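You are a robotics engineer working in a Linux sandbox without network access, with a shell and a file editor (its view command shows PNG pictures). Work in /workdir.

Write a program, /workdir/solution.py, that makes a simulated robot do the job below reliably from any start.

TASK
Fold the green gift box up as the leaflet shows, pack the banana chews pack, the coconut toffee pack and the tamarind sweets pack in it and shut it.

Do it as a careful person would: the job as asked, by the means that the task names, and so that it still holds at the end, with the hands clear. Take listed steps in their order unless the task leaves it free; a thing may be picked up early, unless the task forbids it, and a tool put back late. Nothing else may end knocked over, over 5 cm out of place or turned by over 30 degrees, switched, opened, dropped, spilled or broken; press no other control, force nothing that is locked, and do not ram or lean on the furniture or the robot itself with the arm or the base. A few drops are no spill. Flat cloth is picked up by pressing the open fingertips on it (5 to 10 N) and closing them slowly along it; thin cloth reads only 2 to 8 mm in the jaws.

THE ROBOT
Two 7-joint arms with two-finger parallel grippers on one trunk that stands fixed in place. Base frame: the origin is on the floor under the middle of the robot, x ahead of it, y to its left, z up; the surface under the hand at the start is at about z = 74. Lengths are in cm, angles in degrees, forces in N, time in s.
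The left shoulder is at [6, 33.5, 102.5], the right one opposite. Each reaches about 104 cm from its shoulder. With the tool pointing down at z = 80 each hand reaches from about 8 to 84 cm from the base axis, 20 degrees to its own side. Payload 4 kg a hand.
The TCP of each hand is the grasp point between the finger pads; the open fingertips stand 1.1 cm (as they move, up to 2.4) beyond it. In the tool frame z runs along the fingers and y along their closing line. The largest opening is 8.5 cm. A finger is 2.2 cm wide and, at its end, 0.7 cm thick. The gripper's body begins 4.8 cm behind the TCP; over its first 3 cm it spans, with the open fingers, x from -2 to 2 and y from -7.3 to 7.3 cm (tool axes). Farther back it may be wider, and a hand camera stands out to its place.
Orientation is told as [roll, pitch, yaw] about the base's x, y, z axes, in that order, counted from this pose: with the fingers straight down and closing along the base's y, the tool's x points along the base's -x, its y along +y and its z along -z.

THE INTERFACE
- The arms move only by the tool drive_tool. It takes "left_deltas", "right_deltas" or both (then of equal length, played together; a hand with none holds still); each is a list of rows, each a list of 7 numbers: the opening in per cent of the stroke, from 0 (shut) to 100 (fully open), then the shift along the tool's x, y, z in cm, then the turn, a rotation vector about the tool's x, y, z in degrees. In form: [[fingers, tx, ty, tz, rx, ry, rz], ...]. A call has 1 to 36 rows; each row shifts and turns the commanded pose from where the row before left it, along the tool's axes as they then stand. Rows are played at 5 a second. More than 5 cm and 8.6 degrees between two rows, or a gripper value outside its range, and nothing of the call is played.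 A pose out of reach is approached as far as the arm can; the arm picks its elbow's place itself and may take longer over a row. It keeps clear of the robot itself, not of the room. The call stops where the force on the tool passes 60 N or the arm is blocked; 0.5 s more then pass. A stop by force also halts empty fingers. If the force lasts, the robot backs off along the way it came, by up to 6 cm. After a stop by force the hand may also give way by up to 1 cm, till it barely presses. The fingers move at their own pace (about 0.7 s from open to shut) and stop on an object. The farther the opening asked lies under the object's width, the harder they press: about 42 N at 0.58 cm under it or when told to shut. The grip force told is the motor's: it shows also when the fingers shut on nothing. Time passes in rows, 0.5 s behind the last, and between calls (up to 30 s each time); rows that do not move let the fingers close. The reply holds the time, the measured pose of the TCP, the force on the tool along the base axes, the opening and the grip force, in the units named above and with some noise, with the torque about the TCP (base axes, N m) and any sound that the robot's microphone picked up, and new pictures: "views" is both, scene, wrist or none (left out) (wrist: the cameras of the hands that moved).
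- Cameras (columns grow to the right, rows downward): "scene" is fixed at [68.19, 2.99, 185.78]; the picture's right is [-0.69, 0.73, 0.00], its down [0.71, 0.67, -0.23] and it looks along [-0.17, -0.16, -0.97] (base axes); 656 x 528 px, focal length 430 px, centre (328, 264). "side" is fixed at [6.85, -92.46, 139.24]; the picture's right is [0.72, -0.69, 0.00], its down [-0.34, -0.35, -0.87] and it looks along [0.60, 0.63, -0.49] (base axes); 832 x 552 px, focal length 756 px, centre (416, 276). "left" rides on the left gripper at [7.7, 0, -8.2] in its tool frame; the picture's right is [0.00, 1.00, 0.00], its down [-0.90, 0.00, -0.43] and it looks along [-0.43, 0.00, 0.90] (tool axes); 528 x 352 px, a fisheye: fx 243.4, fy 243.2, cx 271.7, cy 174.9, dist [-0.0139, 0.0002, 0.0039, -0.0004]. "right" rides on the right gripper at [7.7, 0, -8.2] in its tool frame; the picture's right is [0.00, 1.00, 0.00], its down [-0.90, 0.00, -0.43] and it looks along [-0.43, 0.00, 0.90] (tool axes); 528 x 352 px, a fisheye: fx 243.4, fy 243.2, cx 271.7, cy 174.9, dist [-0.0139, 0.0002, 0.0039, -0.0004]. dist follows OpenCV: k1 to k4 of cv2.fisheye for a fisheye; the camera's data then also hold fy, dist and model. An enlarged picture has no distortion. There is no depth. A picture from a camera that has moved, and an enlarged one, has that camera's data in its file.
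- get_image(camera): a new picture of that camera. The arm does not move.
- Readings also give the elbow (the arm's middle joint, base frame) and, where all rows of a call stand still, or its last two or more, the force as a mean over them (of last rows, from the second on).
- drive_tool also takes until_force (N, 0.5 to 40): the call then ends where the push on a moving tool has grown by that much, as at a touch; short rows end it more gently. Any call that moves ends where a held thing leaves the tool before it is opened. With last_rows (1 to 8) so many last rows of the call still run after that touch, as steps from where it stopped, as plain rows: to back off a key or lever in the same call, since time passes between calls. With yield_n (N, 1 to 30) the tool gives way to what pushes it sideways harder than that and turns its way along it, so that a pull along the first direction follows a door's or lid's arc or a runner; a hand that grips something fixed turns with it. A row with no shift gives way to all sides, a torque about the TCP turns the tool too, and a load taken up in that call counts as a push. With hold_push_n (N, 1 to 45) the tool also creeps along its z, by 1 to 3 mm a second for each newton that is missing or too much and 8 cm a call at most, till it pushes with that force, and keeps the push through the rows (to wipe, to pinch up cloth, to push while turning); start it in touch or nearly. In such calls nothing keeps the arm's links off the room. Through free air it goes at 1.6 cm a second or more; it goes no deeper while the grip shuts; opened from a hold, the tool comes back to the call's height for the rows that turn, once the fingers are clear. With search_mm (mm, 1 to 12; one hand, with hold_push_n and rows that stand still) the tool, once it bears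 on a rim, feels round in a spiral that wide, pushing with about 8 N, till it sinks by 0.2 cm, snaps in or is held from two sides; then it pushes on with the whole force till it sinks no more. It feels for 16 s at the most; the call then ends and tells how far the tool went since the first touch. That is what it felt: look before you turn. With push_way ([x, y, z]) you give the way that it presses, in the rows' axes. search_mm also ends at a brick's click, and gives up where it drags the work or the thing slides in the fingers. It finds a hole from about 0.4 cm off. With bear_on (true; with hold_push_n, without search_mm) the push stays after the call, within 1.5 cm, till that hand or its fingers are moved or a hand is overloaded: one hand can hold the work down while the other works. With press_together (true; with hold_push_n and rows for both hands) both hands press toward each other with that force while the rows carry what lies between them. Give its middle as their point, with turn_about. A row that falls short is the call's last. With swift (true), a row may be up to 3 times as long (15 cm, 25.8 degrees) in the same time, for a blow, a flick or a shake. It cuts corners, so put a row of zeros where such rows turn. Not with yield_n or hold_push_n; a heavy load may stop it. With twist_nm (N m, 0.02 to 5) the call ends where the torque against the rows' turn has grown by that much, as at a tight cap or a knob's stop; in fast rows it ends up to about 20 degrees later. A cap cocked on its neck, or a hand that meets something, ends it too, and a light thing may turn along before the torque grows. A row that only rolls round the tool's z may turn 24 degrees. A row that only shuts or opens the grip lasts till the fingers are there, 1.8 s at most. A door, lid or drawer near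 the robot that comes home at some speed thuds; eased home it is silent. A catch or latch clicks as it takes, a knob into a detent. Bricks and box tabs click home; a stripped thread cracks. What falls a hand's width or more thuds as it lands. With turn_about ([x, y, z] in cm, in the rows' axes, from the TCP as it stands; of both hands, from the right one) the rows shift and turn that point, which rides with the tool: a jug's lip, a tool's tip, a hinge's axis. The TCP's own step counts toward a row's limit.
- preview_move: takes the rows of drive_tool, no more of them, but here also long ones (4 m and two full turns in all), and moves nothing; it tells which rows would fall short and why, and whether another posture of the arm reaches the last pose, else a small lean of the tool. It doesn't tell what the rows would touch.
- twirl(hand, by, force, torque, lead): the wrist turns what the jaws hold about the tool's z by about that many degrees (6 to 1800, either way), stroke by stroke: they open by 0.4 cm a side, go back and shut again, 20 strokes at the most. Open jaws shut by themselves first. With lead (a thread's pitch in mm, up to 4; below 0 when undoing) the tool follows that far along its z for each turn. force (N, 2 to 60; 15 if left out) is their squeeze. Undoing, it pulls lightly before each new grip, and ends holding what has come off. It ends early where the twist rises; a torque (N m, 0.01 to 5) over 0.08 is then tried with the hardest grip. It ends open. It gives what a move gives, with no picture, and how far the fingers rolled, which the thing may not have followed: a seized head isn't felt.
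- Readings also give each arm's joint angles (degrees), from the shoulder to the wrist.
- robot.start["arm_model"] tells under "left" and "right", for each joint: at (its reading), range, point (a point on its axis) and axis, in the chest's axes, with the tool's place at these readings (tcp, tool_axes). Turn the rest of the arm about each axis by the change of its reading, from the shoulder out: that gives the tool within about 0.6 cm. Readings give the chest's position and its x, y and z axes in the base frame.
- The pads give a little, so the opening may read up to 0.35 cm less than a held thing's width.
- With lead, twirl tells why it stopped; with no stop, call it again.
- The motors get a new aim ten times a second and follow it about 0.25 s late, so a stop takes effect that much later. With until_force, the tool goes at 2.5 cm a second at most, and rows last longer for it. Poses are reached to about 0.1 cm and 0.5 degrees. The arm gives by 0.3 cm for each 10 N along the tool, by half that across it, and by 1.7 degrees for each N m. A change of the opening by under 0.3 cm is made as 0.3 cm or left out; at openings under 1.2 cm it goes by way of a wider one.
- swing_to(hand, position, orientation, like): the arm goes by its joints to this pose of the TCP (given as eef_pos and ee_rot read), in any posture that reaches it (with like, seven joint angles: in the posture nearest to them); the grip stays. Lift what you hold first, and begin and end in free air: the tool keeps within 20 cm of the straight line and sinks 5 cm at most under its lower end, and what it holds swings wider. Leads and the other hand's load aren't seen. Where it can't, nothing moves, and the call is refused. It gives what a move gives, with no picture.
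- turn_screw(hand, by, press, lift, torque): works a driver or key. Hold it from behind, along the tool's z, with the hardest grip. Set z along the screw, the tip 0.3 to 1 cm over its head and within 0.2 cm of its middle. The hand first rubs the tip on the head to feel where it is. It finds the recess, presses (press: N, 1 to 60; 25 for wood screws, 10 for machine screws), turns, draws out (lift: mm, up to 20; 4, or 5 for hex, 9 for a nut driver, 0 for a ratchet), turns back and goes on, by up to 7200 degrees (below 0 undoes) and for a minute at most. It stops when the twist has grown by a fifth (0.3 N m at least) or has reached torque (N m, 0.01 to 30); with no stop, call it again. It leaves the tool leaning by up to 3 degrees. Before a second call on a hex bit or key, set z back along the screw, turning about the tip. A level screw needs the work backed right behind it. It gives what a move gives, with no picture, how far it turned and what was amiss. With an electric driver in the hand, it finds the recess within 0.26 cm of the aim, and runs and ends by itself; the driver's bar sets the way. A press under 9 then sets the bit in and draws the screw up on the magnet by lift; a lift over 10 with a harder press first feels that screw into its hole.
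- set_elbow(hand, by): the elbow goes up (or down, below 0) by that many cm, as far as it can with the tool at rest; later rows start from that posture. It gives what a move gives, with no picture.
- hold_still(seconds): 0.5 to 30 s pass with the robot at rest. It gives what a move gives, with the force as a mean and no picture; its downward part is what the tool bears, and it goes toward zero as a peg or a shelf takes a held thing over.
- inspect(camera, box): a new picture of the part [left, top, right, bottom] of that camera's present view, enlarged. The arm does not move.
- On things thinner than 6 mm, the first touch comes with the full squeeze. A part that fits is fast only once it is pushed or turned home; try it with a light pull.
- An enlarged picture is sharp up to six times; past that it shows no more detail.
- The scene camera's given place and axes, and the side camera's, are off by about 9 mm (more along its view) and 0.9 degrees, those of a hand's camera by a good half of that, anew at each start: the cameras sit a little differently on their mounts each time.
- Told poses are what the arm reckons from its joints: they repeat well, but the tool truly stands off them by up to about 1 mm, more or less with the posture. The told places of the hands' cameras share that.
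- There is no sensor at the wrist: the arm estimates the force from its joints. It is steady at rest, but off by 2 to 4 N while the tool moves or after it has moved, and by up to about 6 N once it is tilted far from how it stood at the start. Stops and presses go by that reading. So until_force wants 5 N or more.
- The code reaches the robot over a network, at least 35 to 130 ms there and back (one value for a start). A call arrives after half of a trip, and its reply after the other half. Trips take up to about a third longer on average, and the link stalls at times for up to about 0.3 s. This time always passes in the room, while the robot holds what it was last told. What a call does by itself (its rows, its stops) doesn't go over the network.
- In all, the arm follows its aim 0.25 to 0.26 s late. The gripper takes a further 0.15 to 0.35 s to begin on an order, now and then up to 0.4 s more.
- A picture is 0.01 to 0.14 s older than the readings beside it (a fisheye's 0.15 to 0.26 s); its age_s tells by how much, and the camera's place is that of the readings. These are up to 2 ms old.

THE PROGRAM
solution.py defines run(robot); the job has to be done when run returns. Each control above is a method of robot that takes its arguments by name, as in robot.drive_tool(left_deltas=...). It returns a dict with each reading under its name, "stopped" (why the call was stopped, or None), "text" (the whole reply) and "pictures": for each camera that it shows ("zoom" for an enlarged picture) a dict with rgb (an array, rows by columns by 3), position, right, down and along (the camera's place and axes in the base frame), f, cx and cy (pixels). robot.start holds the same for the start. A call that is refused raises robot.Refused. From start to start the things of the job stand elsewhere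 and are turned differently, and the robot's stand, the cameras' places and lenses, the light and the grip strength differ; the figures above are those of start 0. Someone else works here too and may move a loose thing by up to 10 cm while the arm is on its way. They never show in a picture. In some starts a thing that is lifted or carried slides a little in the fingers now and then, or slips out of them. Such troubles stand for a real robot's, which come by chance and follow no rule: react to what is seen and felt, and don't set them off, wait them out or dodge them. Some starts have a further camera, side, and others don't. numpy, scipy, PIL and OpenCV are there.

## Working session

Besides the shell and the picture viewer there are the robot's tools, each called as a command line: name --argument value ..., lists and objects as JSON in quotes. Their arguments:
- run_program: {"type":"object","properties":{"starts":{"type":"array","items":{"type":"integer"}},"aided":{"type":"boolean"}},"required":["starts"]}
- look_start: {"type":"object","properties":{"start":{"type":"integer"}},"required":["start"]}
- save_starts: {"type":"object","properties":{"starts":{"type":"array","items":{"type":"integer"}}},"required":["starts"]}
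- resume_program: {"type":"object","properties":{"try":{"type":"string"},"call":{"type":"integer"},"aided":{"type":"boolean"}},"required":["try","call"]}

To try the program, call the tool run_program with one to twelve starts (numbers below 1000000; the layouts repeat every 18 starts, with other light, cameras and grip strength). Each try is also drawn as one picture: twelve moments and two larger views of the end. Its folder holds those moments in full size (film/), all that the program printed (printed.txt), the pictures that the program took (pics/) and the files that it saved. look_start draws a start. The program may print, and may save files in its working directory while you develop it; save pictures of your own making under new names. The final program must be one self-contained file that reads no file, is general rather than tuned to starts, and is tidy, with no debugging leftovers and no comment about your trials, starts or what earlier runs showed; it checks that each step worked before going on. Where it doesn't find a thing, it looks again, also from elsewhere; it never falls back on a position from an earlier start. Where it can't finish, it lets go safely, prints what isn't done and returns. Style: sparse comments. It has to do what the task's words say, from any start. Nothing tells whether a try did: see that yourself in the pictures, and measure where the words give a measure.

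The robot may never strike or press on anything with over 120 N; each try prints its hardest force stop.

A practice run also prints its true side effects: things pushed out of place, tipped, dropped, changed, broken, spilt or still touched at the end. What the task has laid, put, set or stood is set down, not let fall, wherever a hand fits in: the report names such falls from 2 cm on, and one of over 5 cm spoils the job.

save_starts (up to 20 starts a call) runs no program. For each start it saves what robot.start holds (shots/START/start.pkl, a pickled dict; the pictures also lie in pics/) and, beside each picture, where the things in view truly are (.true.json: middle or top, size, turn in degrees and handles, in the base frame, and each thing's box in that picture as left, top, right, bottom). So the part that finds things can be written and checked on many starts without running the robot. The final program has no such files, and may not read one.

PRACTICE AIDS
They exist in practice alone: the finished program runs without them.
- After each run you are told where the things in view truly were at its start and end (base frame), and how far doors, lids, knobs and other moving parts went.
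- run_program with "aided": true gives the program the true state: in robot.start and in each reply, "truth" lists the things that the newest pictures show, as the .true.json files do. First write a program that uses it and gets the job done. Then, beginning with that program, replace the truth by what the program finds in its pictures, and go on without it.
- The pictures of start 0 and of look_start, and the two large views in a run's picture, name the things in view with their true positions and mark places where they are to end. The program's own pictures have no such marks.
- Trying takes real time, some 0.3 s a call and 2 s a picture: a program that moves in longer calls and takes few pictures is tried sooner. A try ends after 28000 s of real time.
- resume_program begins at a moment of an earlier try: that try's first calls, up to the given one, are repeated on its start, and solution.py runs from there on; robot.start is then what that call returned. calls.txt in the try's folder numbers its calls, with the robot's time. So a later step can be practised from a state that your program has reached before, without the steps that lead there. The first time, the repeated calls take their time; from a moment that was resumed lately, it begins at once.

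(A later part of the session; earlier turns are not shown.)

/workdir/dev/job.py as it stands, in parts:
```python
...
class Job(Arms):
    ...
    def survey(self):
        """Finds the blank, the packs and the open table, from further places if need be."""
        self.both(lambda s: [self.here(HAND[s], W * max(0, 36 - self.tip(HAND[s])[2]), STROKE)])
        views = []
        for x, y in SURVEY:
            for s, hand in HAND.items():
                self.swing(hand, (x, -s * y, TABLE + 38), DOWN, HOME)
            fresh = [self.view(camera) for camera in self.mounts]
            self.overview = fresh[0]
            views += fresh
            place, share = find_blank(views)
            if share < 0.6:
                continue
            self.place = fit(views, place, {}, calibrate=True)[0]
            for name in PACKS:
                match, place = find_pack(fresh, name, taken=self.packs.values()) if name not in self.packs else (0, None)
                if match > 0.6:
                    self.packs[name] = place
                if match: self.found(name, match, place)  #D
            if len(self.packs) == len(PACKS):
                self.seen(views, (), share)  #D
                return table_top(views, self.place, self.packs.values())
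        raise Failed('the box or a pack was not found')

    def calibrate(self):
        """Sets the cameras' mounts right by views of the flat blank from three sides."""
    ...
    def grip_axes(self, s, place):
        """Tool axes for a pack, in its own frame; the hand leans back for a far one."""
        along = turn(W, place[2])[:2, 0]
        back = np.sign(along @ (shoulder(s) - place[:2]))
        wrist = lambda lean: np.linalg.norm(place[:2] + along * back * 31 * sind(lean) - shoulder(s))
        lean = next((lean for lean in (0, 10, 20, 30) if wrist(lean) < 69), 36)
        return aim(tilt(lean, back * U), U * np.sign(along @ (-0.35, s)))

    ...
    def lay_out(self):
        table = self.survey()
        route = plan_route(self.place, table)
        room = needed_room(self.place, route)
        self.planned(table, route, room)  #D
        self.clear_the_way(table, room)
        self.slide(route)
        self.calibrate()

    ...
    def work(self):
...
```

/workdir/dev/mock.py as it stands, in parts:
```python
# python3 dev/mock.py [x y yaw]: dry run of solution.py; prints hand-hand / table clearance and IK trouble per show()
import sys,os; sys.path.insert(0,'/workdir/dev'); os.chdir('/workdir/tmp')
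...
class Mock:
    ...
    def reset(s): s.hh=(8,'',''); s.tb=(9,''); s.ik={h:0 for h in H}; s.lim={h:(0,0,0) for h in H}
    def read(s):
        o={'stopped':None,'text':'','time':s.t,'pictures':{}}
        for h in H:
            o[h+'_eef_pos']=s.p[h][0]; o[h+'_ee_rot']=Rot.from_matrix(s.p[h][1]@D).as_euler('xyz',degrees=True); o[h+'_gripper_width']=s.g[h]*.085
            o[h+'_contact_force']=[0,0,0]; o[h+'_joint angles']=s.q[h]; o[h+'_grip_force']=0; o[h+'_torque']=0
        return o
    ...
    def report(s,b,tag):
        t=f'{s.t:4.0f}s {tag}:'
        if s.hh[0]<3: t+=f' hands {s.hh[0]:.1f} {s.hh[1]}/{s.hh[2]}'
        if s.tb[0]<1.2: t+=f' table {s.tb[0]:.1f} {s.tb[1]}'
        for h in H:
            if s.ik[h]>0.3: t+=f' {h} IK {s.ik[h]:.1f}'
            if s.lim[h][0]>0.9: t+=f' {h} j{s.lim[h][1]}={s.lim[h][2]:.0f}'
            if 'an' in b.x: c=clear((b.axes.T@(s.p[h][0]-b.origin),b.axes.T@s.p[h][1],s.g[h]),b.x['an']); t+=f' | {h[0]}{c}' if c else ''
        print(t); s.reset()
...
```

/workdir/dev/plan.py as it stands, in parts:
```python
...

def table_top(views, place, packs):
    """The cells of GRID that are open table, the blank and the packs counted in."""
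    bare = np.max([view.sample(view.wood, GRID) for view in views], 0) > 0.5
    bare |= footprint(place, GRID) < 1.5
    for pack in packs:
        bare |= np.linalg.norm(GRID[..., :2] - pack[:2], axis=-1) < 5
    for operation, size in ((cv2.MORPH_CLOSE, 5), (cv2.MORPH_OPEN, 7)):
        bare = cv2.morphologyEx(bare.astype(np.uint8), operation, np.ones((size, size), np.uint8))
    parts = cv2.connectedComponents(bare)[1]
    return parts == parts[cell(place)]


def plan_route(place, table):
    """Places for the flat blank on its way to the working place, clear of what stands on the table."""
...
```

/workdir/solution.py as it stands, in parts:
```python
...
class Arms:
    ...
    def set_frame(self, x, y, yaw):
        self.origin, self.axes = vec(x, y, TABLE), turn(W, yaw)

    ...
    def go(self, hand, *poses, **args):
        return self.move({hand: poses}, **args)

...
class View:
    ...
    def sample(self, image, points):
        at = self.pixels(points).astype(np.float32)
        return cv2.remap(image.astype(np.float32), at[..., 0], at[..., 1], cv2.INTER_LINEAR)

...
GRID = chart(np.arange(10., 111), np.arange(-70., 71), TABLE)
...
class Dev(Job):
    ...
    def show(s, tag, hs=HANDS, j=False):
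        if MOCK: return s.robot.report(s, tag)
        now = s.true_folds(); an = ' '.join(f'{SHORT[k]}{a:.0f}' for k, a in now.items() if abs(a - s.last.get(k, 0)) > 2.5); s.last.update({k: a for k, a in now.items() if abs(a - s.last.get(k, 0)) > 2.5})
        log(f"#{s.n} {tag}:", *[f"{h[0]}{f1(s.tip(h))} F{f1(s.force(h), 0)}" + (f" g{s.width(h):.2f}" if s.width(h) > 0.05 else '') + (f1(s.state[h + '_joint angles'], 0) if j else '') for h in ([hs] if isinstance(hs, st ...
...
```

View /workdir/tmp/m.png

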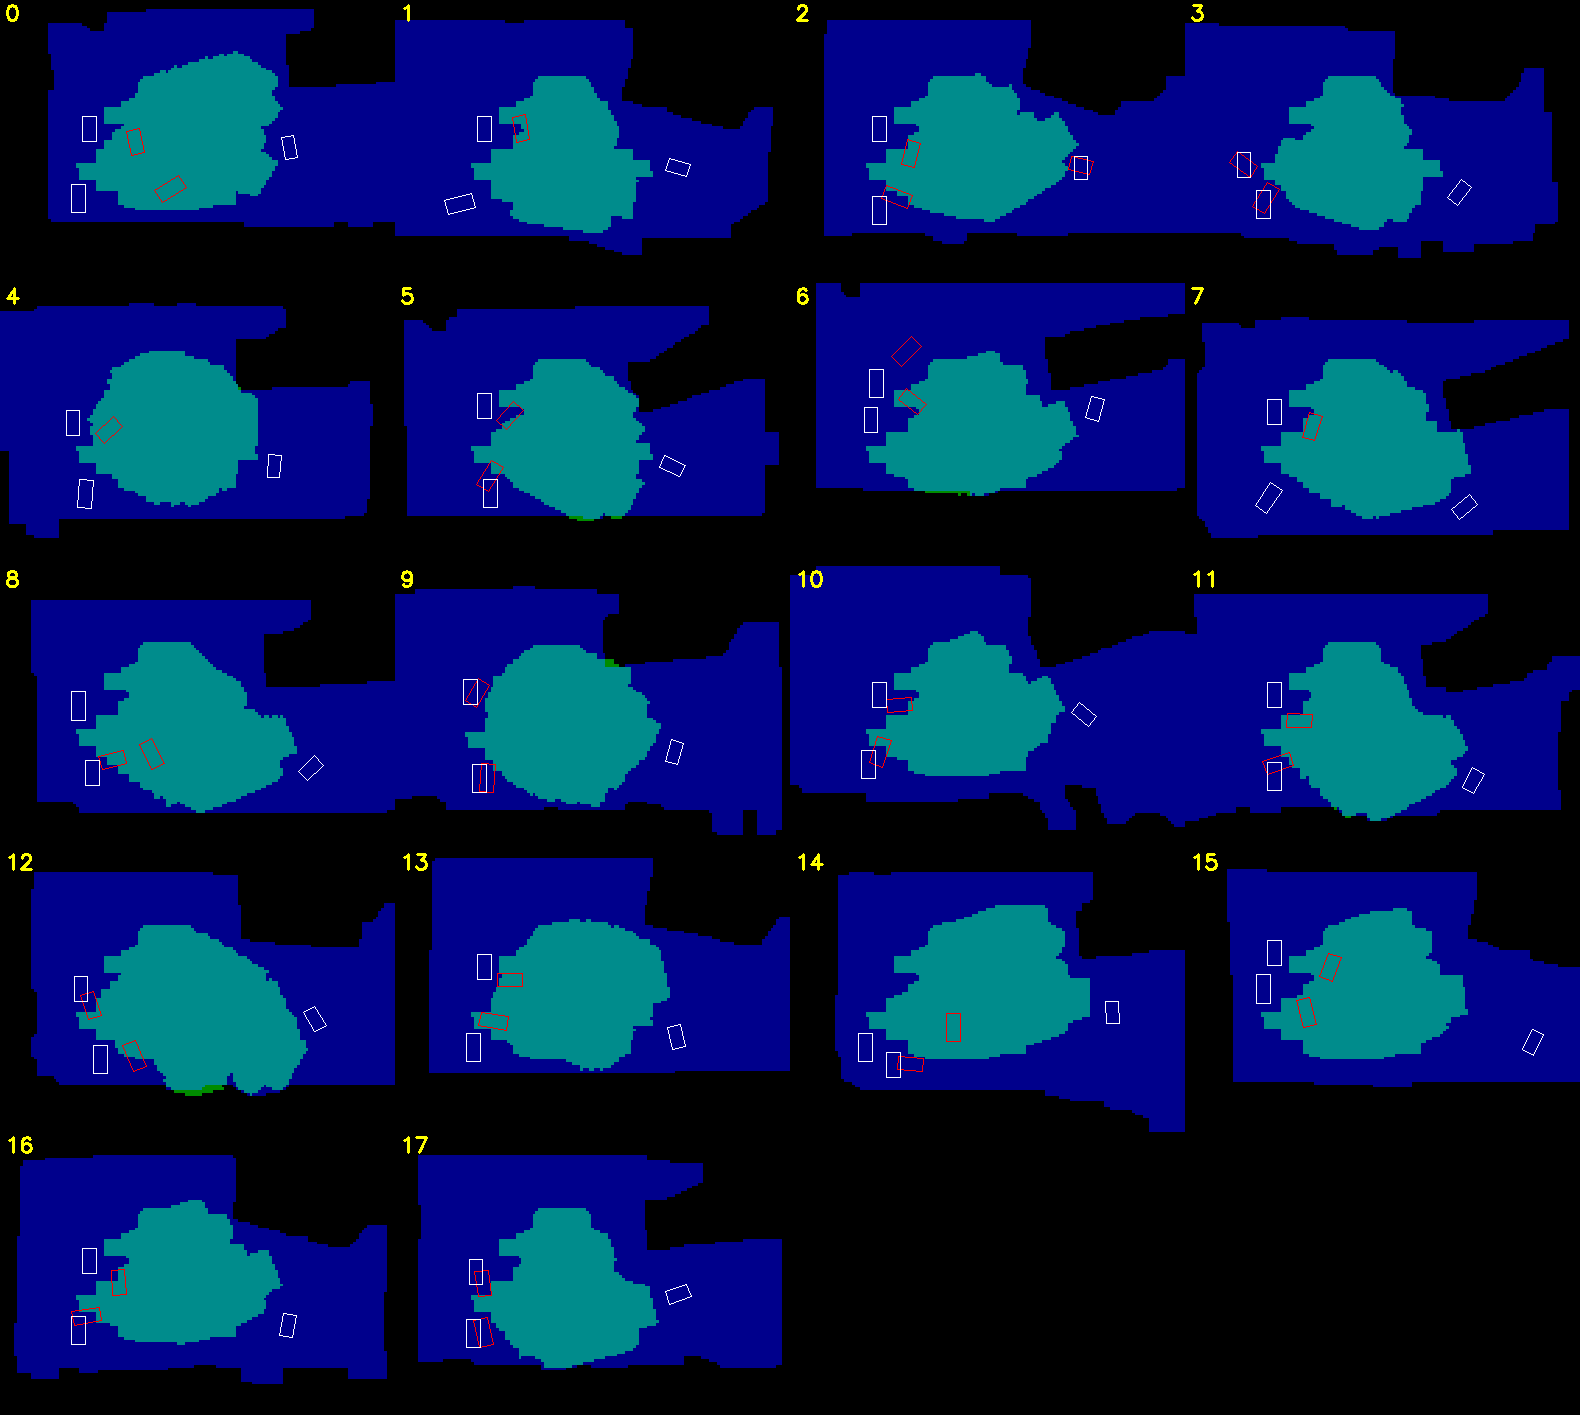

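```bash
cd /workdir; python3 - <<'E'
s=open('dev/plan.py').read()
s=s.replace('''def table_top(views, place, packs):
    """The cells of GRID that are open table, the blank and the packs counted in."""
    bare = np.max([view.sample(view.wood, GRID) for view in views], 0) > 0.5
''','''def table_top(views, place, packs, votes):
    """The cells of GRID that so many views show as open table, the blank and the packs counted in."""
    bare = sum(view.sample(view.wood, GRID) > 0.5 for view in views) >= votes
''')
open('dev/plan.py','w').write(s)
s=open('dev/job.py').read()
s=s.replace("return table_top(views, self.place, self.packs.values())","return views")
s=s.replace('''        table = self.survey()
        route = plan_route(self.place, table)
''','''        views = self.survey()
        route = plan_route(self.place, table_top(views, self.place, self.packs.values(), 1))
        table = table_top(views, self.place, self.packs.values(), 2)
''').replace("Finds the blank, the packs and the open table, from","Finds the blank and the packs, from")
open('dev/job.py','w').write(s)
s=open('dev/mock.py').read()
s=s[:s.index("            if 'an' in b.x")]+'''            an={ns['SHORT'][k]:a for k,a in b.folds.items()}
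        print(t,*[np.round(s.q[h]).astype(int) for h in H] if 'stand' in tag else ''); s.reset()
ns={}; exec(open('/workdir/solution.py').read(),ns); ns['RESUME']=None; ns['MOCK']=True
class M(ns['Dev']):
    def look(s,*a,**k): s.show('stand '+sys._getframe(1).f_code.co_name)
    def view(s,c): pass
    def views(s): return []
    def seen(s,*a): s.show('stand seen')
    def found(s,*a): pass
    def holds(s,*a): return True
    def sight_pack(s,side,name):
        s.set_frame(*s.packs[name]); ax=s.grip_axes(side,s.packs[name]); s.go(ns['HAND'][side],ns['Pose'](-ax[:,2]*13,ax,8.5,4))
    def lay_out(s):
        s.place=np.array([float(a) for a in sys.argv[1:4]] or ns['WORK']); s.set_frame(*s.place); s.packs=dict(banana=np.array([39,43,0.]),coconut=np.array([65,39,0.]),tamarind=np.array([45,-30,70.]))
        s.calibrate()
ns['fit']=lambda v,p,f,*a,**k:(p,f,1); ns['find_pack']=lambda *a,**k:(1,np.zeros(3))
M(Mock()).work()
'''
open('dev/mock.py','w').write(s)
E
dev/mk; python3 dev/mock.py 2>&1 | grep -v ': *$'
```

```text
  13s stand seen: left j7=158 [-31  27 -43 105  22  57 158] [  6  32 -35  95  20  60 133]
  44s wing: table 1.1 llink
  88s stand raise_back: [-33  28 -47 105  24  57 156] [  9  31 -30  95  17  60 136]
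 114s ear: table 1.1 rlink right j4=139
 120s 150: table 0.7 rblock
 152s stand raise_front: table 0.7 rblock [-34  29 -49 105  25  58 155] [ -9  43 -64  94  41  70 115]
 190s stand turn_ears_in: [-34  29 -49 105  25  58 155] [-10  46 -69  94  44  72 112]
 195s hold: left j7=160
 228s stand turn_ears_in: left j7=159 [-46  43 -76 105  45  70 136] [ -6  40 -58  94  37  67 119]
 269s stand raise_side: table 1.1 llink left j7=162 [-41  35 -62 105  34  62 146] [ -4  38 -53  94  33  65 122]
 274s drawn: left j7=160
 284s down: left j7=159
 329s stand roll_side: left j7=162 [-27  25 -38 105  18  56 162] [ -1  35 -47  94  28  63 126]
 334s hold: left j7=160
 370s stand raise_side: table 1.1 rlink left j7=161 [-28  26 -39 105  19  56 161] [ -4  38 -54  94  33  65 122]
 375s drawn: left j7=159
 429s stand roll_side: left j7=162 [-27  25 -38 105  18  56 162] [ 24  27  -6  95   3  58 148]
 435s wings: left j7=160
 459s stand look_at_lid: left j7=162 [ 23   9 -20 107  23  50 125] [ 19  28 -14  95   8  58 144]
 468s pinched: left j7=161
 483s stand look_at_lid: left j7=160 [ 12  10 -32 107  26  51 123] [ 17  28 -17  95  10  58 143]
 488s holds: left j7=159
 513s stand look_at_lid: left j7=160 [ 15   9 -29 107  25  51 123] [ 10  30 -27  95  16  59 137]
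 520s gripped: left j7=160
 539s gripped: left j7=158
 573s stand work: [-39  33 -58 105  32  61 149] [  7  31 -33  95  19  60 134]
 590s stand look_at_lid: [ -2  13 -51 106  33  54 117] [  6  32 -34  95  20  60 133]
 627s stand shut: left j7=159 [-30  27 -42 105  21  56 159] [  5  32 -37  95  21  61 132]
```

run_program --starts '[1,9]' --aided true

```text
start 1: the program ran to its end; ended at 709 s after 277 calls; force stops 0; side effects: banana chews was dropped, not set down; banana chews pack was let fall 11 cm into its place; picture: runs/046_start1/film.png
truly, at the start (base frame, cm): green gift box middle [43.2, 10.0, 74.1], turned -98.0 degrees; banana chews pack middle [37.1, 46.8, 75.1], turned 105.0 degrees; green gift box inside top [43.6, 9.9, 74.3], turned -98.0 degrees; coconut toffee pack middle [64.1, 25.0, 75.1], turned 10.0 degrees; tamarind sweets pack middle [50.2, -31.1, 75.1], turned -107.0 degrees; green gift box right back ear middle [51.0, -4.7, 74.1], turned to 0.0 degrees (shut 90.0, open 0.0); green gift box right lid wing middle [61.1, -4.8, 74.1], turned to 0.0 degrees (shut 90.0, open 0.0); green gift box left wall top middle [45.7, 27.5, 74.1], turned to 0.0 degrees (shut 90.0, open 0.0); green gift box left inner wall middle [46.2, 31.0, 74.1], turned to 0.0 degrees (shut 90.0, open 0.0); green gift box left outer wall middle [45.2, 24.0, 74.1], turned to 0.0 degrees (shut 90.0, open 0.0); green gift box right wall top middle [40.7, -7.5, 74.1], turned to 0.0 degrees (shut 90.0, open 0.0); green gift box right inner wall middle [40.2, -11.0, 74.1], turned to 0.0 degrees (shut 90.0, open 0.0); green gift box right outer wall middle [41.2, -4.0, 74.1], turned to 0.0 degrees (shut 90.0, open 0.0); green gift box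 left back ear middle [54.8, 22.0, 74.1], turned to 0.0 degrees (shut 90.0, open 0.0); green gift box left front ear middle [35.4, 24.7, 74.1], turned to -0.0 degrees (shut 90.0, open 0.0); green gift box back wall middle [53.0, 8.6, 74.1], turned to -0.0 degrees (shut 90.0, open 0.0)
truly, at the end (base frame, cm): green gift box middle [51.7, 5.8, 74.1], turned -95.0 degrees; banana chews pack middle [51.5, 13.0, 76.8], turned -2.0 degrees; green gift box inside top [52.1, 5.8, 74.3], turned -95.0 degrees; coconut toffee pack middle [50.7, 3.8, 75.4], turned 0.0 degrees; tamarind sweets pack middle [50.2, -31.1, 75.1], turned -107.0 degrees; green gift box left wall top middle [52.6, 16.3, 80.7], turned to 88.8 degrees (shut 90.0, open 0.0); green gift box left front ear middle [49.0, 16.6, 77.3], turned to 89.6 degrees (shut 90.0, open 0.0); green gift box left outer wall middle [52.6, 16.6, 77.4], turned to 89.6 degrees (shut 90.0, open 0.0); green gift box left inner wall middle [52.6, 15.9, 77.5], turned to 90.6 degrees (shut 90.0, open 0.0); green gift box left lid wing middle [60.1, 14.7, 87.7], turned to 92.3 degrees (shut 90.0, open 0.0); green gift box left back ear middle [56.3, 15.9, 77.3], turned to 89.6 degrees (shut 90.0, open 0.0); green gift box right wall top middle [50.7, -4.7, 80.7], turned to 87.5 degrees (shut 90.0, open 0.0); gift box leaflet middle [77.8, -32.2, 87.3], turned -106.0 degrees; green gift box right lid wing middle [58.4, -4.4, 87.7], turned to 93.2 degrees (shut 90.0, open 0.0); green gift box right outer wall middle [50.7, -5.0, 77.4], turned to 89.6 degrees (shut 90.0, open 0.0); green gift box right inner wall middle [50.8, -4.3, 77.5], turned to 91.9 degrees (shut 90.0, open 0.0)
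truly, parts that move: green gift box right back ear turns from 90 (shut) to 0 (open) degrees: 0 at the start, -28 to 150.1 on the way, 89.6 at the end; green gift box right lid wing turns from 90 (shut) to 0 (open) degrees: 0 at the start, -0.3 to 159.2 on the way, 93.2 at the end; green gift box left wall top turns from 90 (shut) to 0 (open) degrees: 0 at the start, 0 to 93 on the way, 88.8 at the end; green gift box left inner wall turns from 90 (shut) to 0 (open) degrees: 0 at the start, 0 to 137 on the way, 90.6 at the end; green gift box left outer wall turns from 90 (shut) to 0 (open) degrees: 0 at the start, -0.1 to 90.5 on the way, 89.6 at the end; green gift box right wall top turns from 90 (shut) to 0 (open) degrees: 0 at the start, 0 to 90.5 on the way, 87.5 at the end; green gift box right inner wall turns from 90 (shut) to 0 (open) degrees: 0 at the start, -0.1 to 137.7 on the way, 91.9 at the end; green gift box right outer wall turns from 90 (shut) to 0 (open) degrees: 0 at the start, -0.1 to 90.5 on the way, 89.6 at the end

start 9: the program ran to its end; ended at 862 s after 343 calls; force stops 0; side effects: none; picture: runs/046_start9/film.png
truly, at the start (base frame, cm): green gift box middle [59.1, 1.0, 74.1], turned 63.0 degrees; banana chews pack middle [34.4, 37.1, 75.1], turned -4.0 degrees; green gift box inside top [58.7, 1.2, 74.3], turned 63.0 degrees; coconut toffee pack middle [64.7, 40.5, 75.1], turned 149.0 degrees; tamarind sweets pack middle [43.5, -29.9, 75.1], turned 164.0 degrees; green gift box left back ear middle [44.2, -6.4, 74.1], turned to 0.0 degrees (shut 90.0, open 0.0); green gift box left outer wall middle [52.6, -11.5, 74.1], turned to 0.0 degrees (shut 90.0, open 0.0); green gift box left wall top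 middle [50.9, -14.7, 74.1], turned to 0.0 degrees (shut 90.0, open 0.0); green gift box left lid wing middle [35.9, -0.6, 74.1], turned to 0.0 degrees (shut 90.0, open 0.0); green gift box left inner wall middle [49.3, -17.8, 74.1], turned to 0.0 degrees (shut 90.0, open 0.0); green gift box back wall middle [50.3, 5.6, 74.1], turned to -0.0 degrees (shut 90.0, open 0.0); green gift box right lid wing middle [47.1, 20.9, 74.1], turned to 0.0 degrees (shut 90.0, open 0.0); green gift box lid middle [41.6, 10.1, 74.1], turned to 0.0 degrees (shut 90.0, open 0.0); green gift box left front ear middle [61.5, -15.5, 74.1], turned to -0.0 degrees (shut 90.0, open 0.0); green gift box right back ear middle [56.6, 17.5, 74.1], turned to 0.0 degrees (shut 90.0, open 0.0); green gift box front wall middle [67.8, -3.5, 74.1], turned to 0.0 degrees (shut 90.0, open 0.0)
truly, at the end (base frame, cm): green gift box middle [48.7, 11.3, 74.1], turned -89.0 degrees; banana chews pack middle [49.2, 17.9, 75.4], turned 2.0 degrees; green gift box inside top [49.1, 11.3, 74.3], turned -89.0 degrees; coconut toffee pack middle [49.2, 4.8, 75.4], turned 1.0 degrees; tamarind sweets pack middle [49.3, 11.3, 75.4], turned -178.0 degrees; green gift box right wall top middle [49.0, 0.8, 80.7], turned to 86.3 degrees (shut 90.0, open 0.0); green gift box left wall top middle [48.5, 21.8, 80.6], turned to 92.5 degrees (shut 90.0, open 0.0); green gift box right front ear middle [45.3, 0.7, 77.3], turned to 89.6 degrees (shut 90.0, open 0.0); green gift box left front ear middle [44.8, 21.7, 77.3], turned to 89.6 degrees (shut 90.0, open 0.0); green gift box right outer wall middle [49.0, 0.4, 77.4], turned to 89.6 degrees (shut 90.0, open 0.0); green gift box left outer wall middle [48.5,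 22.1, 77.4], turned to 89.6 degrees (shut 90.0, open 0.0); green gift box right inner wall middle [49.0, 1.2, 77.5], turned to 93.0 degrees (shut 90.0, open 0.0); green gift box left inner wall middle [48.5, 21.4, 77.4], turned to 86.9 degrees (shut 90.0, open 0.0); green gift box right back ear middle [58.8, -1.9, 74.2], turned to 1.0 degrees (shut 90.0, open 0.0); green gift box left back ear middle [58.2, 25.0, 74.2], turned to 0.7 degrees (shut 90.0, open 0.0); green gift box front wall middle [42.1, 11.1, 77.4], turned to 89.9 degrees (shut 90.0, open 0.0)
truly, parts that move: green gift box left back ear turns from 90 (shut) to 0 (open) degrees: 0 at the start, 0 to 0.7 on the way, 0.7 at the end; green gift box left outer wall turns from 90 (shut) to 0 (open) degrees: 0 at the start, -0.1 to 90.6 on the way, 89.6 at the end; green gift box left wall top turns from 90 (shut) to 0 (open) degrees: 0 at the start, 0 to 93.8 on the way, 92.5 at the end; green gift box left lid wing turns from 90 (shut) to 0 (open) degrees: 0 at the start, 0 to 0.6 on the way, 0.6 at the end; green gift box left inner wall turns from 90 (shut) to 0 (open) degrees: 0 at the start, 0 to 138.3 on the way, 86.9 at the end; green gift box back wall turns from 90 (shut) to 0 (open) degrees: -0 at the start, -0.1 to -0 on the way, 0 at the end; green gift box right lid wing turns from 90 (shut) to 0 (open) degrees: 0 at the start, 0 to 0.9 on the way, 0.9 at the end; green gift box lid turns from 90 (shut) to 0 (open) degrees: 0 at the start, 0 to 0.1 on the way, -0 at the end
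```

```bash
cd /workdir; ls runs | tail -2; cat runs/045*/log.txt | cut -c1-200
```

```text
046_start1
046_start9cat: 'runs/045*/log.txt': No such file or directory
```

```bash
cd /workdir; cat runs/046_start9/log.txt | cut -c1-190
```

```text
#6 banana 0.73 [34.4 37.0 356.0] err[0.0 -0.1 0.0]
#6 tamarind 0.83 [43.6 -29.9 164.0] err[0.1 -0.0 0.0]
#6 coconut 0.80 [64.7 40.2 149.0] err[0.0 -0.3 0.0]
#6 LOOK lay_out t21 [59.1 0.9 62.5] q0.89 box[0.1 0.0 0.2]
route [59 1 62] [58 2 43] [56 4 24] [54 4 5] [51 1 -14] [50 7 -33] [50 5 -52] [49 8 -71] [49 11 -90]
#8 coconut 0.76 [64.4 40.5 149.0] err[-0.3 -0.0 0.0]
#11 gripped: l[-0.2 0.0 1.0] F[0 -3 1] g4.79 box[0.1 0.0 0.2] 
#13 parked [65. 43.  0.]: l[0.2 -0.1 1.0] F[2 2 -0] g4.79 box[0.1 0.0 0.2] 
#16 coconut 0.76 [65.3 42.9 360.0] err[0.2 -0.0 0.0]
#18 banana 0.79 [34.4 37.0 -4.0] err[-0.0 -0.1 0.0]
#21 gripped: l[0.1 -0.0 0.9] F[-0 3 0] g5.00 box[0.1 0.0 0.2] 
#23 parked [34. 40.  0.]: l[0.1 -0.0 0.9] F[-0 1 -4] g5.00 box[0.1 0.0 0.2] 
#26 banana 0.79 [34.1 39.9 -1.0] err[0.2 -0.1 -1.0]
#28 dragged [0.7 2.2 0. ] -31: l[12.5 5.6 0.3] F[1 5 11] r[-10.6 -0.0 0.3] F[0 -7 13] box[0.7 0.9 -14.8] 
#31 LOOK slide t85 [58.4 2.0 46.6] q0.92 box[-0.1 -0.0 0.3]
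#33 dragged [-1.5  5.1  0. ] -37: l[9.6 10.2 0.3] F[-1 3 10] r[-11.5 -0.5 0.3] F[4 -7 13] box[-0.0 1.6 -12.7] 
#36 LOOK slide t93 [57.2 3.1 33.1] q0.96 box[0.0 -0.0 0.1]
#38 dragged [-3.8  3.6  0. ] -41: l[7.0 10.7 0.2] F[-1 4 11] r[-11.8 -4.0 0.3] F[6 -5 13] box[-0.7 0.5 -13.2] 
#41 LOOK slide t102 [56.3 3.0 19.2] q0.97 box[-0.1 -0.0 0.1]
#43 dragged [-3.6  2.5  0. ] -23: l[3.4 13.1 0.2] F[-3 -0 10] r[-8.1 -7.6 0.3] F[6 -4 13] box[-0.5 0.7 -4.2] 
#46 LOOK slide t110 [55.6 3.5 14.6] q0.96 box[-0.1 0.0 0.3]
#48 dragged [-7.7 -2.1  0. ] -41: l[1.9 8.3 0.3] F[0 10 12] r[-11.6 -11.6 0.3] F[8 -1 13] box[-2.8 -2.6 -12.9] 
#51 LOOK slide t119 [53.5 0.3 1.6] q0.95 box[-0.1 -0.1 0.3]
#53 dragged [-4.4  0.9  0. ] -25: l[-0.3 13.1 0.3] F[-5 2 12] r[-5.3 -10.1 0.3] F[7 -1 14] box[0.1 0.1 -0.3] 
#56 LOOK slide t127 [53.6 0.4 1.1] q0.96 box[-0.1 -0.1 -0.0]
#58 dragged [-4.2  7.6  0. ] -41: l[0.8 17.6 0.3] F[-3 -0 11] r[-7.3 -4.5 0.2] F[6 -4 13] box[-1.8 4.1 -13.2] 
#61 LOOK slide t136 [51.7 4.6 -12.5] q0.95 box[-0.0 -0.0 0.2]
#63 dragged [-3.4  2.5  0. ] -34: l[-1.5 14.6 0.3] F[-7 -1 14] r[-2.4 -9.1 0.3] F[7 -0 12] box[-0.3 1.4 -6.7] 
#66 LOOK slide t144 [51.7 6.2 -19.8] q0.95 box[-0.1 -0.1 -0.1]
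#68 dragged [-1.9 -2.3  0. ] -41: l[-0.1 10.9 0.3] F[-7 5 11] r[0.2 -13.0 0.3] F[8 1 11] box[0.7 -0.7 -7.3] 
#71 LOOK slide t153 [52.0 5.2 -27.9] q0.94 box[-0.0 -0.1 0.0]
#73 dragged [-3.2 -2.2  0. ] -40: l[-3.2 10.9 0.3] F[-8 2 12] r[1.0 -12.8 0.3] F[6 3 12] box[0.4 -1.0 -12.3] 
#76 LOOK slide t161 [51.9 4.3 -40.5] q0.96 box[-0.0 -0.1 0.3]
#78 dragged [-6.2  1.1  0. ] -41: l[-8.4 12.3 0.3] F[-5 -4 11] r[0.3 -9.8 0.3] F[7 2 12] box[-2.4 1.2 -16.3] 
#81 LOOK slide t170 [50.9 6.8 -57.2] q0.96 box[-0.1 -0.1 0.1]
#83 dragged [-3.2 -1.7  0. ] -23: l[-10.3 7.9 0.3] F[-2 -3 12] r[7.2 -8.2 0.3] F[6 7 12] box[-1.1 -0.6 -7.9] 
#86 LOOK slide t178 [49.9 7.4 -65.5] q0.96 box[-0.0 -0.1 0.2]
#88 dragged [-6.   1.1  0. ] -40: l[-12.4 9.6 0.3] F[-3 -6 12] r[4.8 -6.7 0.3] F[5 2 12] box[-3.8 0.5 -22.3] 
#91 LOOK slide t187 [48.7 11.2 -88.4] q0.95 box[-0.0 -0.0 0.2]
#105 LOOK lay_out t202 [48.6 11.2 -88.3] q0.97 box[-0.0 0.1 0.2]
#107 hold: r[4.2 20.8 0.6] F[2 -4 14] g8.60 box[-0.0 0.1 0.1] 
#108 edge -1.08: l[-14.8 20.6 0.3] F[-3 -0 1] box[-0.0 0.1 0.1] 
#109 pried: l[-11.5 20.5 4.0] F[-2 0 -3] box[-0.0 0.1 0.1] 
#113 hold: r[-3.0 -3.3 0.8] F[5 -5 27] g8.60 box[-0.1 0.1 -0.0] 
#114 wing: l[-11.0 19.1 1.8] F[-2 -1 0] box[-0.1 0.1 -0.0] 
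#115 160: l[-11.6 -0.7 8.4] F[-2 -2 2][-51 95 -65 75 2 80 134] box[-0.1 0.1 0.1] 
#124 LOOK raise_back t284 [48.7 11.3 -88.5] q0.76 box[-0.0 -0.0 0.3] BW89 LID-38
#126 hold: l[-1.9 -8.4 0.4] F[-5 -3 31] g8.57 box[-0.0 -0.0 0.3] 
#127 edge -0.11: r[17.2 -9.4 -0.0] F[9 2 3] box[-0.0 -0.0 0.3] 
#128 pried: r[13.2 -9.4 5.6] F[3 1 5] box[-0.0 -0.0 0.3] RFE71
#132 hold: l[-0.9 1.9 0.3] F[-7 -6 28] g8.57 box[-0.0 -0.0 0.3] RFE36
#133 ear: r[12.5 -10.1 2.0] F[2 2 7] g0.29 box[-0.0 0.1 0.2] RFE42
#134 150: r[12.8 -4.4 3.4] F[5 -4 3] g0.43[-29 71 -55 118 -40 5 68] box[-0.0 0.1 0.2] LFE-22 FW145 RFE-34
#143 LOOK raise_front t354 [48.8 11.3 -88.4] q0.65 box[0.0 0.0 0.1] FW85/84 BW91 LID-40
#145 hold: l[-2.9 -0.4 0.3] F[-4 -4 22] g7.49 box[0.0 0.0 0.1] LFE-13 FW84 RFE2
   #152>> stopped in row 5 (left hand): the held thing left the tool; the commanded pose is now the measured one
#157 LOOK turn_ears_in t398 [48.8 11.3 -88.5] q0.65 box[0.0 0.0 0.2] RFE87/87 RBE126/0 FW83/82 BW91 LID-59
#159 hold: r[2.9 -0.5 0.4] F[4 -3 22] g7.42 box[0.0 0.0 0.1] FW82 RFE87
   #166>> stopped in row 5 (right hand): the held thing left the tool; the commanded pose is now the measured one
#171 LOOK turn_ears_in t444 [48.8 11.3 -88.4] q0.64 box[0.0 0.1 0.2] LFE83/81 LBE128/0 FW81/80 BW86 LID-84
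#173 hold: r[3.6 0.4 0.6] F[6 -3 28] g2.09 box[0.0 0.1 0.2] LFE81
#174 edge -0.14: l[-24.8 -0.0 -0.0] F[-13 -0 2] box[0.0 0.1 0.2] 
#175 pried: l[-20.8 -0.0 5.9] F[-10 -1 13] box[0.0 0.1 0.2] LT5 LI64
#187 LOOK raise_side t490 [48.9 11.4 -88.5] q0.59 box[0.1 0.0 0.2] LO49/47 LI31/32 FW81/80 BW30 LID-26
#189 drawn: r[10.4 -0.1 6.0] F[1 -0 7] g4.57[22 49 -30 81 26 57 34] box[0.0 0.3 0.5] LO47 LT1 LI32 LFE90 FW92
#191 down: l[-9.8 3.3 3.4] F[2 -2 2] g2.38[30 34 14 125 -22 1 2] box[0.0 0.4 0.5] LO90 LT17 LI138
#192 clamp: l[-10.4 3.1 3.3] F[-1 -1 0] g1.37[34 40 11 139 -19 -34 -10] box[-0.1 0.4 0.5] LT43 LI129
#199 pressed: l[-10.6 3.0 1.8] F[-5 -8 40] g1.30 box[-0.3 0.1 -0.5] LT70 LI109 RFE83
   #202>> heard: click, click
#204 pressed: l[-10.4 3.2 1.6] F[-2 -5 37] g1.33 box[-0.2 0.1 -0.9] LT94 LI86
#209 LOOK roll_side t542 [49.0 11.5 -89.7] q0.66 box[0.0 -0.1 0.6] LO89/90 LID-38
#211 hold: l[-3.6 0.4 0.6] F[-6 -8 32] g2.23 box[0.0 -0.1 0.6] 
#212 edge -0.12: r[24.8 0.1 -0.0] F[11 1 5] box[0.0 -0.1 0.6] 
#213 pried: r[20.7 0.0 5.9] F[7 1 11] box[0.0 -0.1 0.6] RI64 RT6
   #221>> stopped in row 6 (left hand): the held thing left the tool; the commanded pose is now the measured one
#226 LOOK raise_side t589 [49.1 11.4 -89.5] q0.60 box[-0.1 -0.1 0.2] RO47/48 RI36/31 FW89/90 BW90 LID-38
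#228 drawn: l[-10.4 0.1 6.7] F[-0 -4 18] g4.64[13 34 -2 104 2 42 74] box[-0.1 -0.1 0.2] RI31 RT1 RO48 RFE87
#230 down: r[9.7 3.2 3.5] F[-3 1 6] g2.30[71 49 41 100 -35 26 -15] box[-0.1 -0.1 0.2] RI139 RT16 RO90 RFE90
   #231>> stopped in row 2 (right hand): the held thing left the tool; the commanded pose is now the measured one
#232 clamp: r[10.4 3.1 3.0] F[-2 3 3] g0.94[81 52 43 112 -42 2 -16] box[-0.1 -0.1 -0.2] RI124 RT56
   #233>> stopped in row 4 (left hand): the held thing left the tool; the commanded pose is now the measured one
   #238>> heard: click, click
#240 pressed: r[10.3 3.2 1.6] F[4 -5 33] g1.37 box[0.1 -0.2 1.3] RI91 RT89
#245 LOOK roll_side t633 [48.8 11.2 -88.7] q0.54 box[-0.1 -0.1 -0.1] RO90/90 LID-56
#246 wings: l[-12.9 8.1 14.9] F[-1 0 0][-5 42 -10 74 -9 74 88] r[12.9 8.1 14.8] F[-1 2 0][28 49 13 60 -26 79 78] box[-0.1 -0.1 -0.1] 
#259 LOOK look_at_lid t668 [48.8 11.2 -88.5] q0.56 box[-0.1 -0.1 -0.2] LID-87 LW66 RW33/1
#261 pinched: l[-6.6 8.2 13.8] F[-1 -1 0] g1.69[-20 56 -13 78 -44 78 111] r[6.6 8.2 13.8] F[1 1 4] g1.73[9 56 -1 76 -64 72 107] box[-0.1 -0.1 -0.2] 
#268 LOOK look_at_lid t696 [48.8 11.2 -88.6] q0.57 box[-0.1 -0.1 -0.2] LID-87 LW69 RW64/1
#270 holds: r[10.4 -1.5 4.3] F[-0 2 3] g0.97 box[-0.1 -0.1 0.0] 
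#271 tuck: l[-2.0 8.3 22.3] F[-1 -1 -1][0 36 -9 74 -21 73 86] box[-0.1 -0.1 0.0] 
#272 folded: l[-2.0 14.9 14.2] F[-1 -3 -2][-23 74 -48 134 12 -81 134] box[-0.1 -0.1 -0.0] 
#280 LOOK look_at_lid t731 [48.8 11.2 -88.4] q0.65 box[-0.1 -0.1 -0.3] LID-87 TK134 LW53 RW29/1
#283 banana 0.76 [33.8 40.0 1.0] err[-0.1 -0.0 1.0]
#286 gripped: l[-0.0 -0.0 0.9] F[-1 2 -1] g5.00 box[-0.1 -0.1 -0.3] RT86
#290 down: l[-3.5 0.4 1.2] F[-2 -0 0] g5.00 box[-0.1 -0.1 -0.3] 
#294 banana 0.70 [49.2 17.3 3.0] err[0.0 0.0 0.0]
#297 coconut 0.75 [65.2 42.9 360.0] err[0.1 -0.0 0.0]
#300 gripped: l[0.0 0.0 0.8] F[1 1 1] g4.79 box[-0.1 -0.1 -0.3] 
#304 down: l[3.5 0.4 1.2] F[-1 0 -0] g4.79 box[-0.1 -0.1 -0.3] 
#308 coconut 0.77 [49.2 5.0 1.0] err[0.0 -0.0 0.0]
#311 tamarind 0.83 [43.4 -29.8 164.0] err[-0.1 0.1 0.0]
#314 gripped: r[0.0 -0.1 1.2] F[-1 0 0] g4.61 box[-0.1 -0.1 -0.3] 
#318 down: r[-0.1 0.4 1.5] F[0 1 1] g4.61 box[-0.1 -0.1 -0.3] 
#321 tamarind 0.84 [49.3 11.4 182.0] err[-0.0 0.1 0.0]
#325 LOOK work t804 [48.8 11.2 -88.6] q0.50 box[-0.1 -0.1 -0.2] LID-102
#333 LOOK look_at_lid t822 [48.8 11.1 -88.6] q0.51 box[-0.2 -0.1 -0.1] LID-5 TK98
#335 astride: l[0.1 6.1 18.3] F[-1 0 -1] g3.56[-1 44 -30 69 3 76 64] box[-0.2 -0.1 -0.1] 
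#336 low: l[0.0 -3.2 8.5] F[-2 0 -2] g5.08[16 26 -12 128 16 3 50] box[-0.2 -0.1 -0.1] 
#337 shut: l[0.0 -4.9 6.7] F[-1 -0 -2] g6.88 box[-0.2 -0.1 -0.1] 
#343 LOOK shut t862 [48.9 10.5 -88.2] q0.43 box[-0.8 -0.1 -0.5] LID83
```

```bash
cd /workdir; grep -E 'LOOK|banana|coconut|tamarind|>>|gripped|down:|Failed|FAILED|pressed' runs/046_start1/log.txt | cut -c1-170
```

```text
#6 banana 0.73 [37.1 47.1 104.0] err[0.0 0.3 -1.0]
#6 tamarind 0.84 [50.1 -31.0 253.0] err[-0.1 0.1 0.0]
#6 coconut 0.79 [64.0 25.0 10.0] err[-0.1 -0.0 0.0]
#6 LOOK lay_out t6 [43.1 10.0 -98.3] q0.92 box[0.0 0.1 0.3]
#8 coconut 0.75 [64.4 25.0 10.0] err[0.3 -0.0 0.0]
#11 gripped: l[0.1 0.1 0.9] F[-1 0 -2] g4.81 box[0.0 0.1 0.3] 
#16 coconut 0.76 [63.8 38.1 360.0] err[0.1 0.1 0.0]
#21 LOOK slide t49 [52.7 11.3 -90.3] q0.96 box[0.2 0.0 0.3]
#26 LOOK slide t57 [49.4 10.9 -90.4] q0.97 box[0.2 0.0 0.2]
#40 LOOK lay_out t73 [49.4 10.8 -90.3] q0.96 box[0.1 0.0 0.1]
#59 LOOK raise_back t157 [49.5 10.8 -90.4] q0.91 box[0.0 -0.0 0.2] BW88 LID-21
#78 LOOK raise_front t227 [49.6 10.8 -90.5] q0.87 box[0.1 0.0 -0.2] FW89 BW87 LID-20
   #87>> stopped in row 5 (left hand): the held thing left the tool; the commanded pose is now the measured one
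#92 LOOK turn_ears_in t270 [49.6 10.8 -90.6] q0.90 box[0.1 -0.0 -0.1] RFE85/90 RBE90/87 FW86 BW81 LID-19
   #101>> stopped in row 5 (right hand): the held thing left the tool; the commanded pose is now the measured one
#106 LOOK turn_ears_in t313 [49.6 10.8 -90.6] q0.90 box[-0.0 0.1 -0.2] LFE84/83 LBE89/87 FW81 BW78 LID-19
#122 LOOK raise_side t360 [49.7 10.9 -90.6] q0.80 box[0.1 -0.0 -0.1] LO49/48 LI31/32 FW81 BW78 LID-19
#126 down: l[-9.8 3.3 3.5] F[4 3 6] g2.27[29 35 13 122 -17 2 -2] box[0.2 0.3 0.3] LT20 LI137 LO90 LBE90 LFE90 LW4
#134 pressed: l[-10.5 3.2 1.8] F[-1 -2 40] g1.24 box[-0.0 0.1 -0.5] LT70 LI108
   #137>> heard: click, click
#139 pressed: l[-10.3 3.2 1.6] F[-0 -1 39] g1.32 box[-0.0 0.1 -0.7] LT93 LI87
#144 LOOK roll_side t416 [49.8 10.9 -91.6] q0.93 box[0.0 -0.1 0.4] LO89/90 LID-20
   #156>> stopped in row 6 (left hand): the held thing left the tool; the commanded pose is now the measured one
#161 LOOK raise_side t464 [49.9 10.9 -91.5] q0.84 box[-0.0 -0.1 0.3] RO49/48 RI31/30 FW81 BW89 LID-19
#165 down: r[9.8 3.2 3.6] F[-4 -2 2] g2.27[71 50 43 99 -36 27 -16] box[-0.0 -0.1 -0.3] RBE90 RT18 RI138 RO90
   #167>> stopped in row 4 (left hand): the held thing left the tool; the commanded pose is now the measured one
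#174 pressed: r[10.4 3.3 1.9] F[5 -6 32] g1.27 box[0.2 -0.0 0.8] RT69 RI108
   #177>> heard: click, click
#179 pressed: r[10.3 3.4 1.7] F[2 -5 35] g1.32 box[0.1 0.1 0.8] RT90 RI90
#184 LOOK roll_side t516 [49.9 10.7 -90.3] q0.92 box[-0.0 -0.1 -0.4] RO90/90 LID-19
#198 LOOK look_at_lid t550 [50.0 10.5 -89.5] q0.98 box[-0.1 -0.1 -0.2] LID-15/-16 LW62/63 RW67/65
#207 LOOK look_at_lid t576 [50.4 10.0 -88.8] q0.93 box[-0.1 -0.2 -0.4] LID-17/-18 LW94/93 RW93/94
#219 LOOK look_at_lid t610 [50.3 10.0 -88.6] q0.89 box[-0.0 -0.2 -0.2] LID-28/-28 TK77/77 LW93/93 RW94/94
#222 banana 0.67 [37.0 46.9 104.0] err[-0.1 0.1 -1.0]
#225 gripped: l[0.1 -0.0 0.8] F[-3 -1 -2] g4.51 box[-0.0 -0.2 -0.1] RT88 BW89 LID-28 TK77
#228 banana 0.72 [46.8 46.9 101.0] err[0.1 -0.1 0.0]
#230 banana 0.66 [46.7 46.9 101.0] err[0.0 -0.1 0.0]
#233 gripped: l[0.1 -0.0 0.9] F[-1 -2 -1] g5.00 box[-0.0 -0.2 -0.3] 
#237 down: l[-3.4 0.9 2.9] F[-1 -2 29] g5.56 box[7.8 -1.1 -9.4] LW86
#241 banana 0.41 [54.4 14.6 358.0] err[2.9 2.2 0.0]
#244 coconut 0.74 [63.9 38.1 0.0] err[0.2 0.1 0.0]
#247 gripped: l[-0.0 0.1 0.8] F[4 -2 -2] g4.81 box[4.2 1.3 -6.4] 
#251 down: l[3.4 0.4 1.1] F[1 1 -0] g4.81 box[4.2 1.3 -6.5] LT89 LI91
#255 coconut 0.73 [50.8 3.8 360.0] err[0.1 0.0 0.0]
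#258 tamarind 0.57 [51.5 -31.6 73.0] err[1.3 -0.5 0.0]
#260 tamarind 0.49 [50.1 -30.8 253.0] err[-0.1 0.3 0.0]
#262 tamarind 0.57 [51.5 -31.6 73.0] err[1.3 -0.5 0.0]
#264 tamarind 0.48 [50.1 -30.8 252.0] err[-0.1 0.3 -1.0]
#266 tamarind 0.56 [48.8 -30.7 253.0] err[-1.4 0.4 0.0]
#268 tamarind 0.81 [50.2 -31.0 253.0] err[-0.0 0.1 0.0]
#270 tamarind 0.56 [51.5 -31.5 73.0] err[1.3 -0.4 0.0]
#272 tamarind 0.47 [50.2 -30.8 253.0] err[0.0 0.3 0.0]
#274 tamarind 0.58 [51.5 -31.5 73.0] err[1.3 -0.4 0.0]
#276 tamarind 0.47 [50.2 -30.8 253.0] err[0.0 0.3 0.0]
    raise Failed(f'the {name} pack was not found')
<run_path>.Failed: the tamarind pack was not found
#276 FAILED: l[-58.9 -22.5 17.0] F[1 2 -1] g8.53[-23 24 -34 105 16 55 161] r[-0.1 0.1 12.9] F[1 -1 1] g8.48[21 30 27 102 -17 52 87] box[4.2 1.3 -6.4] LW92
```

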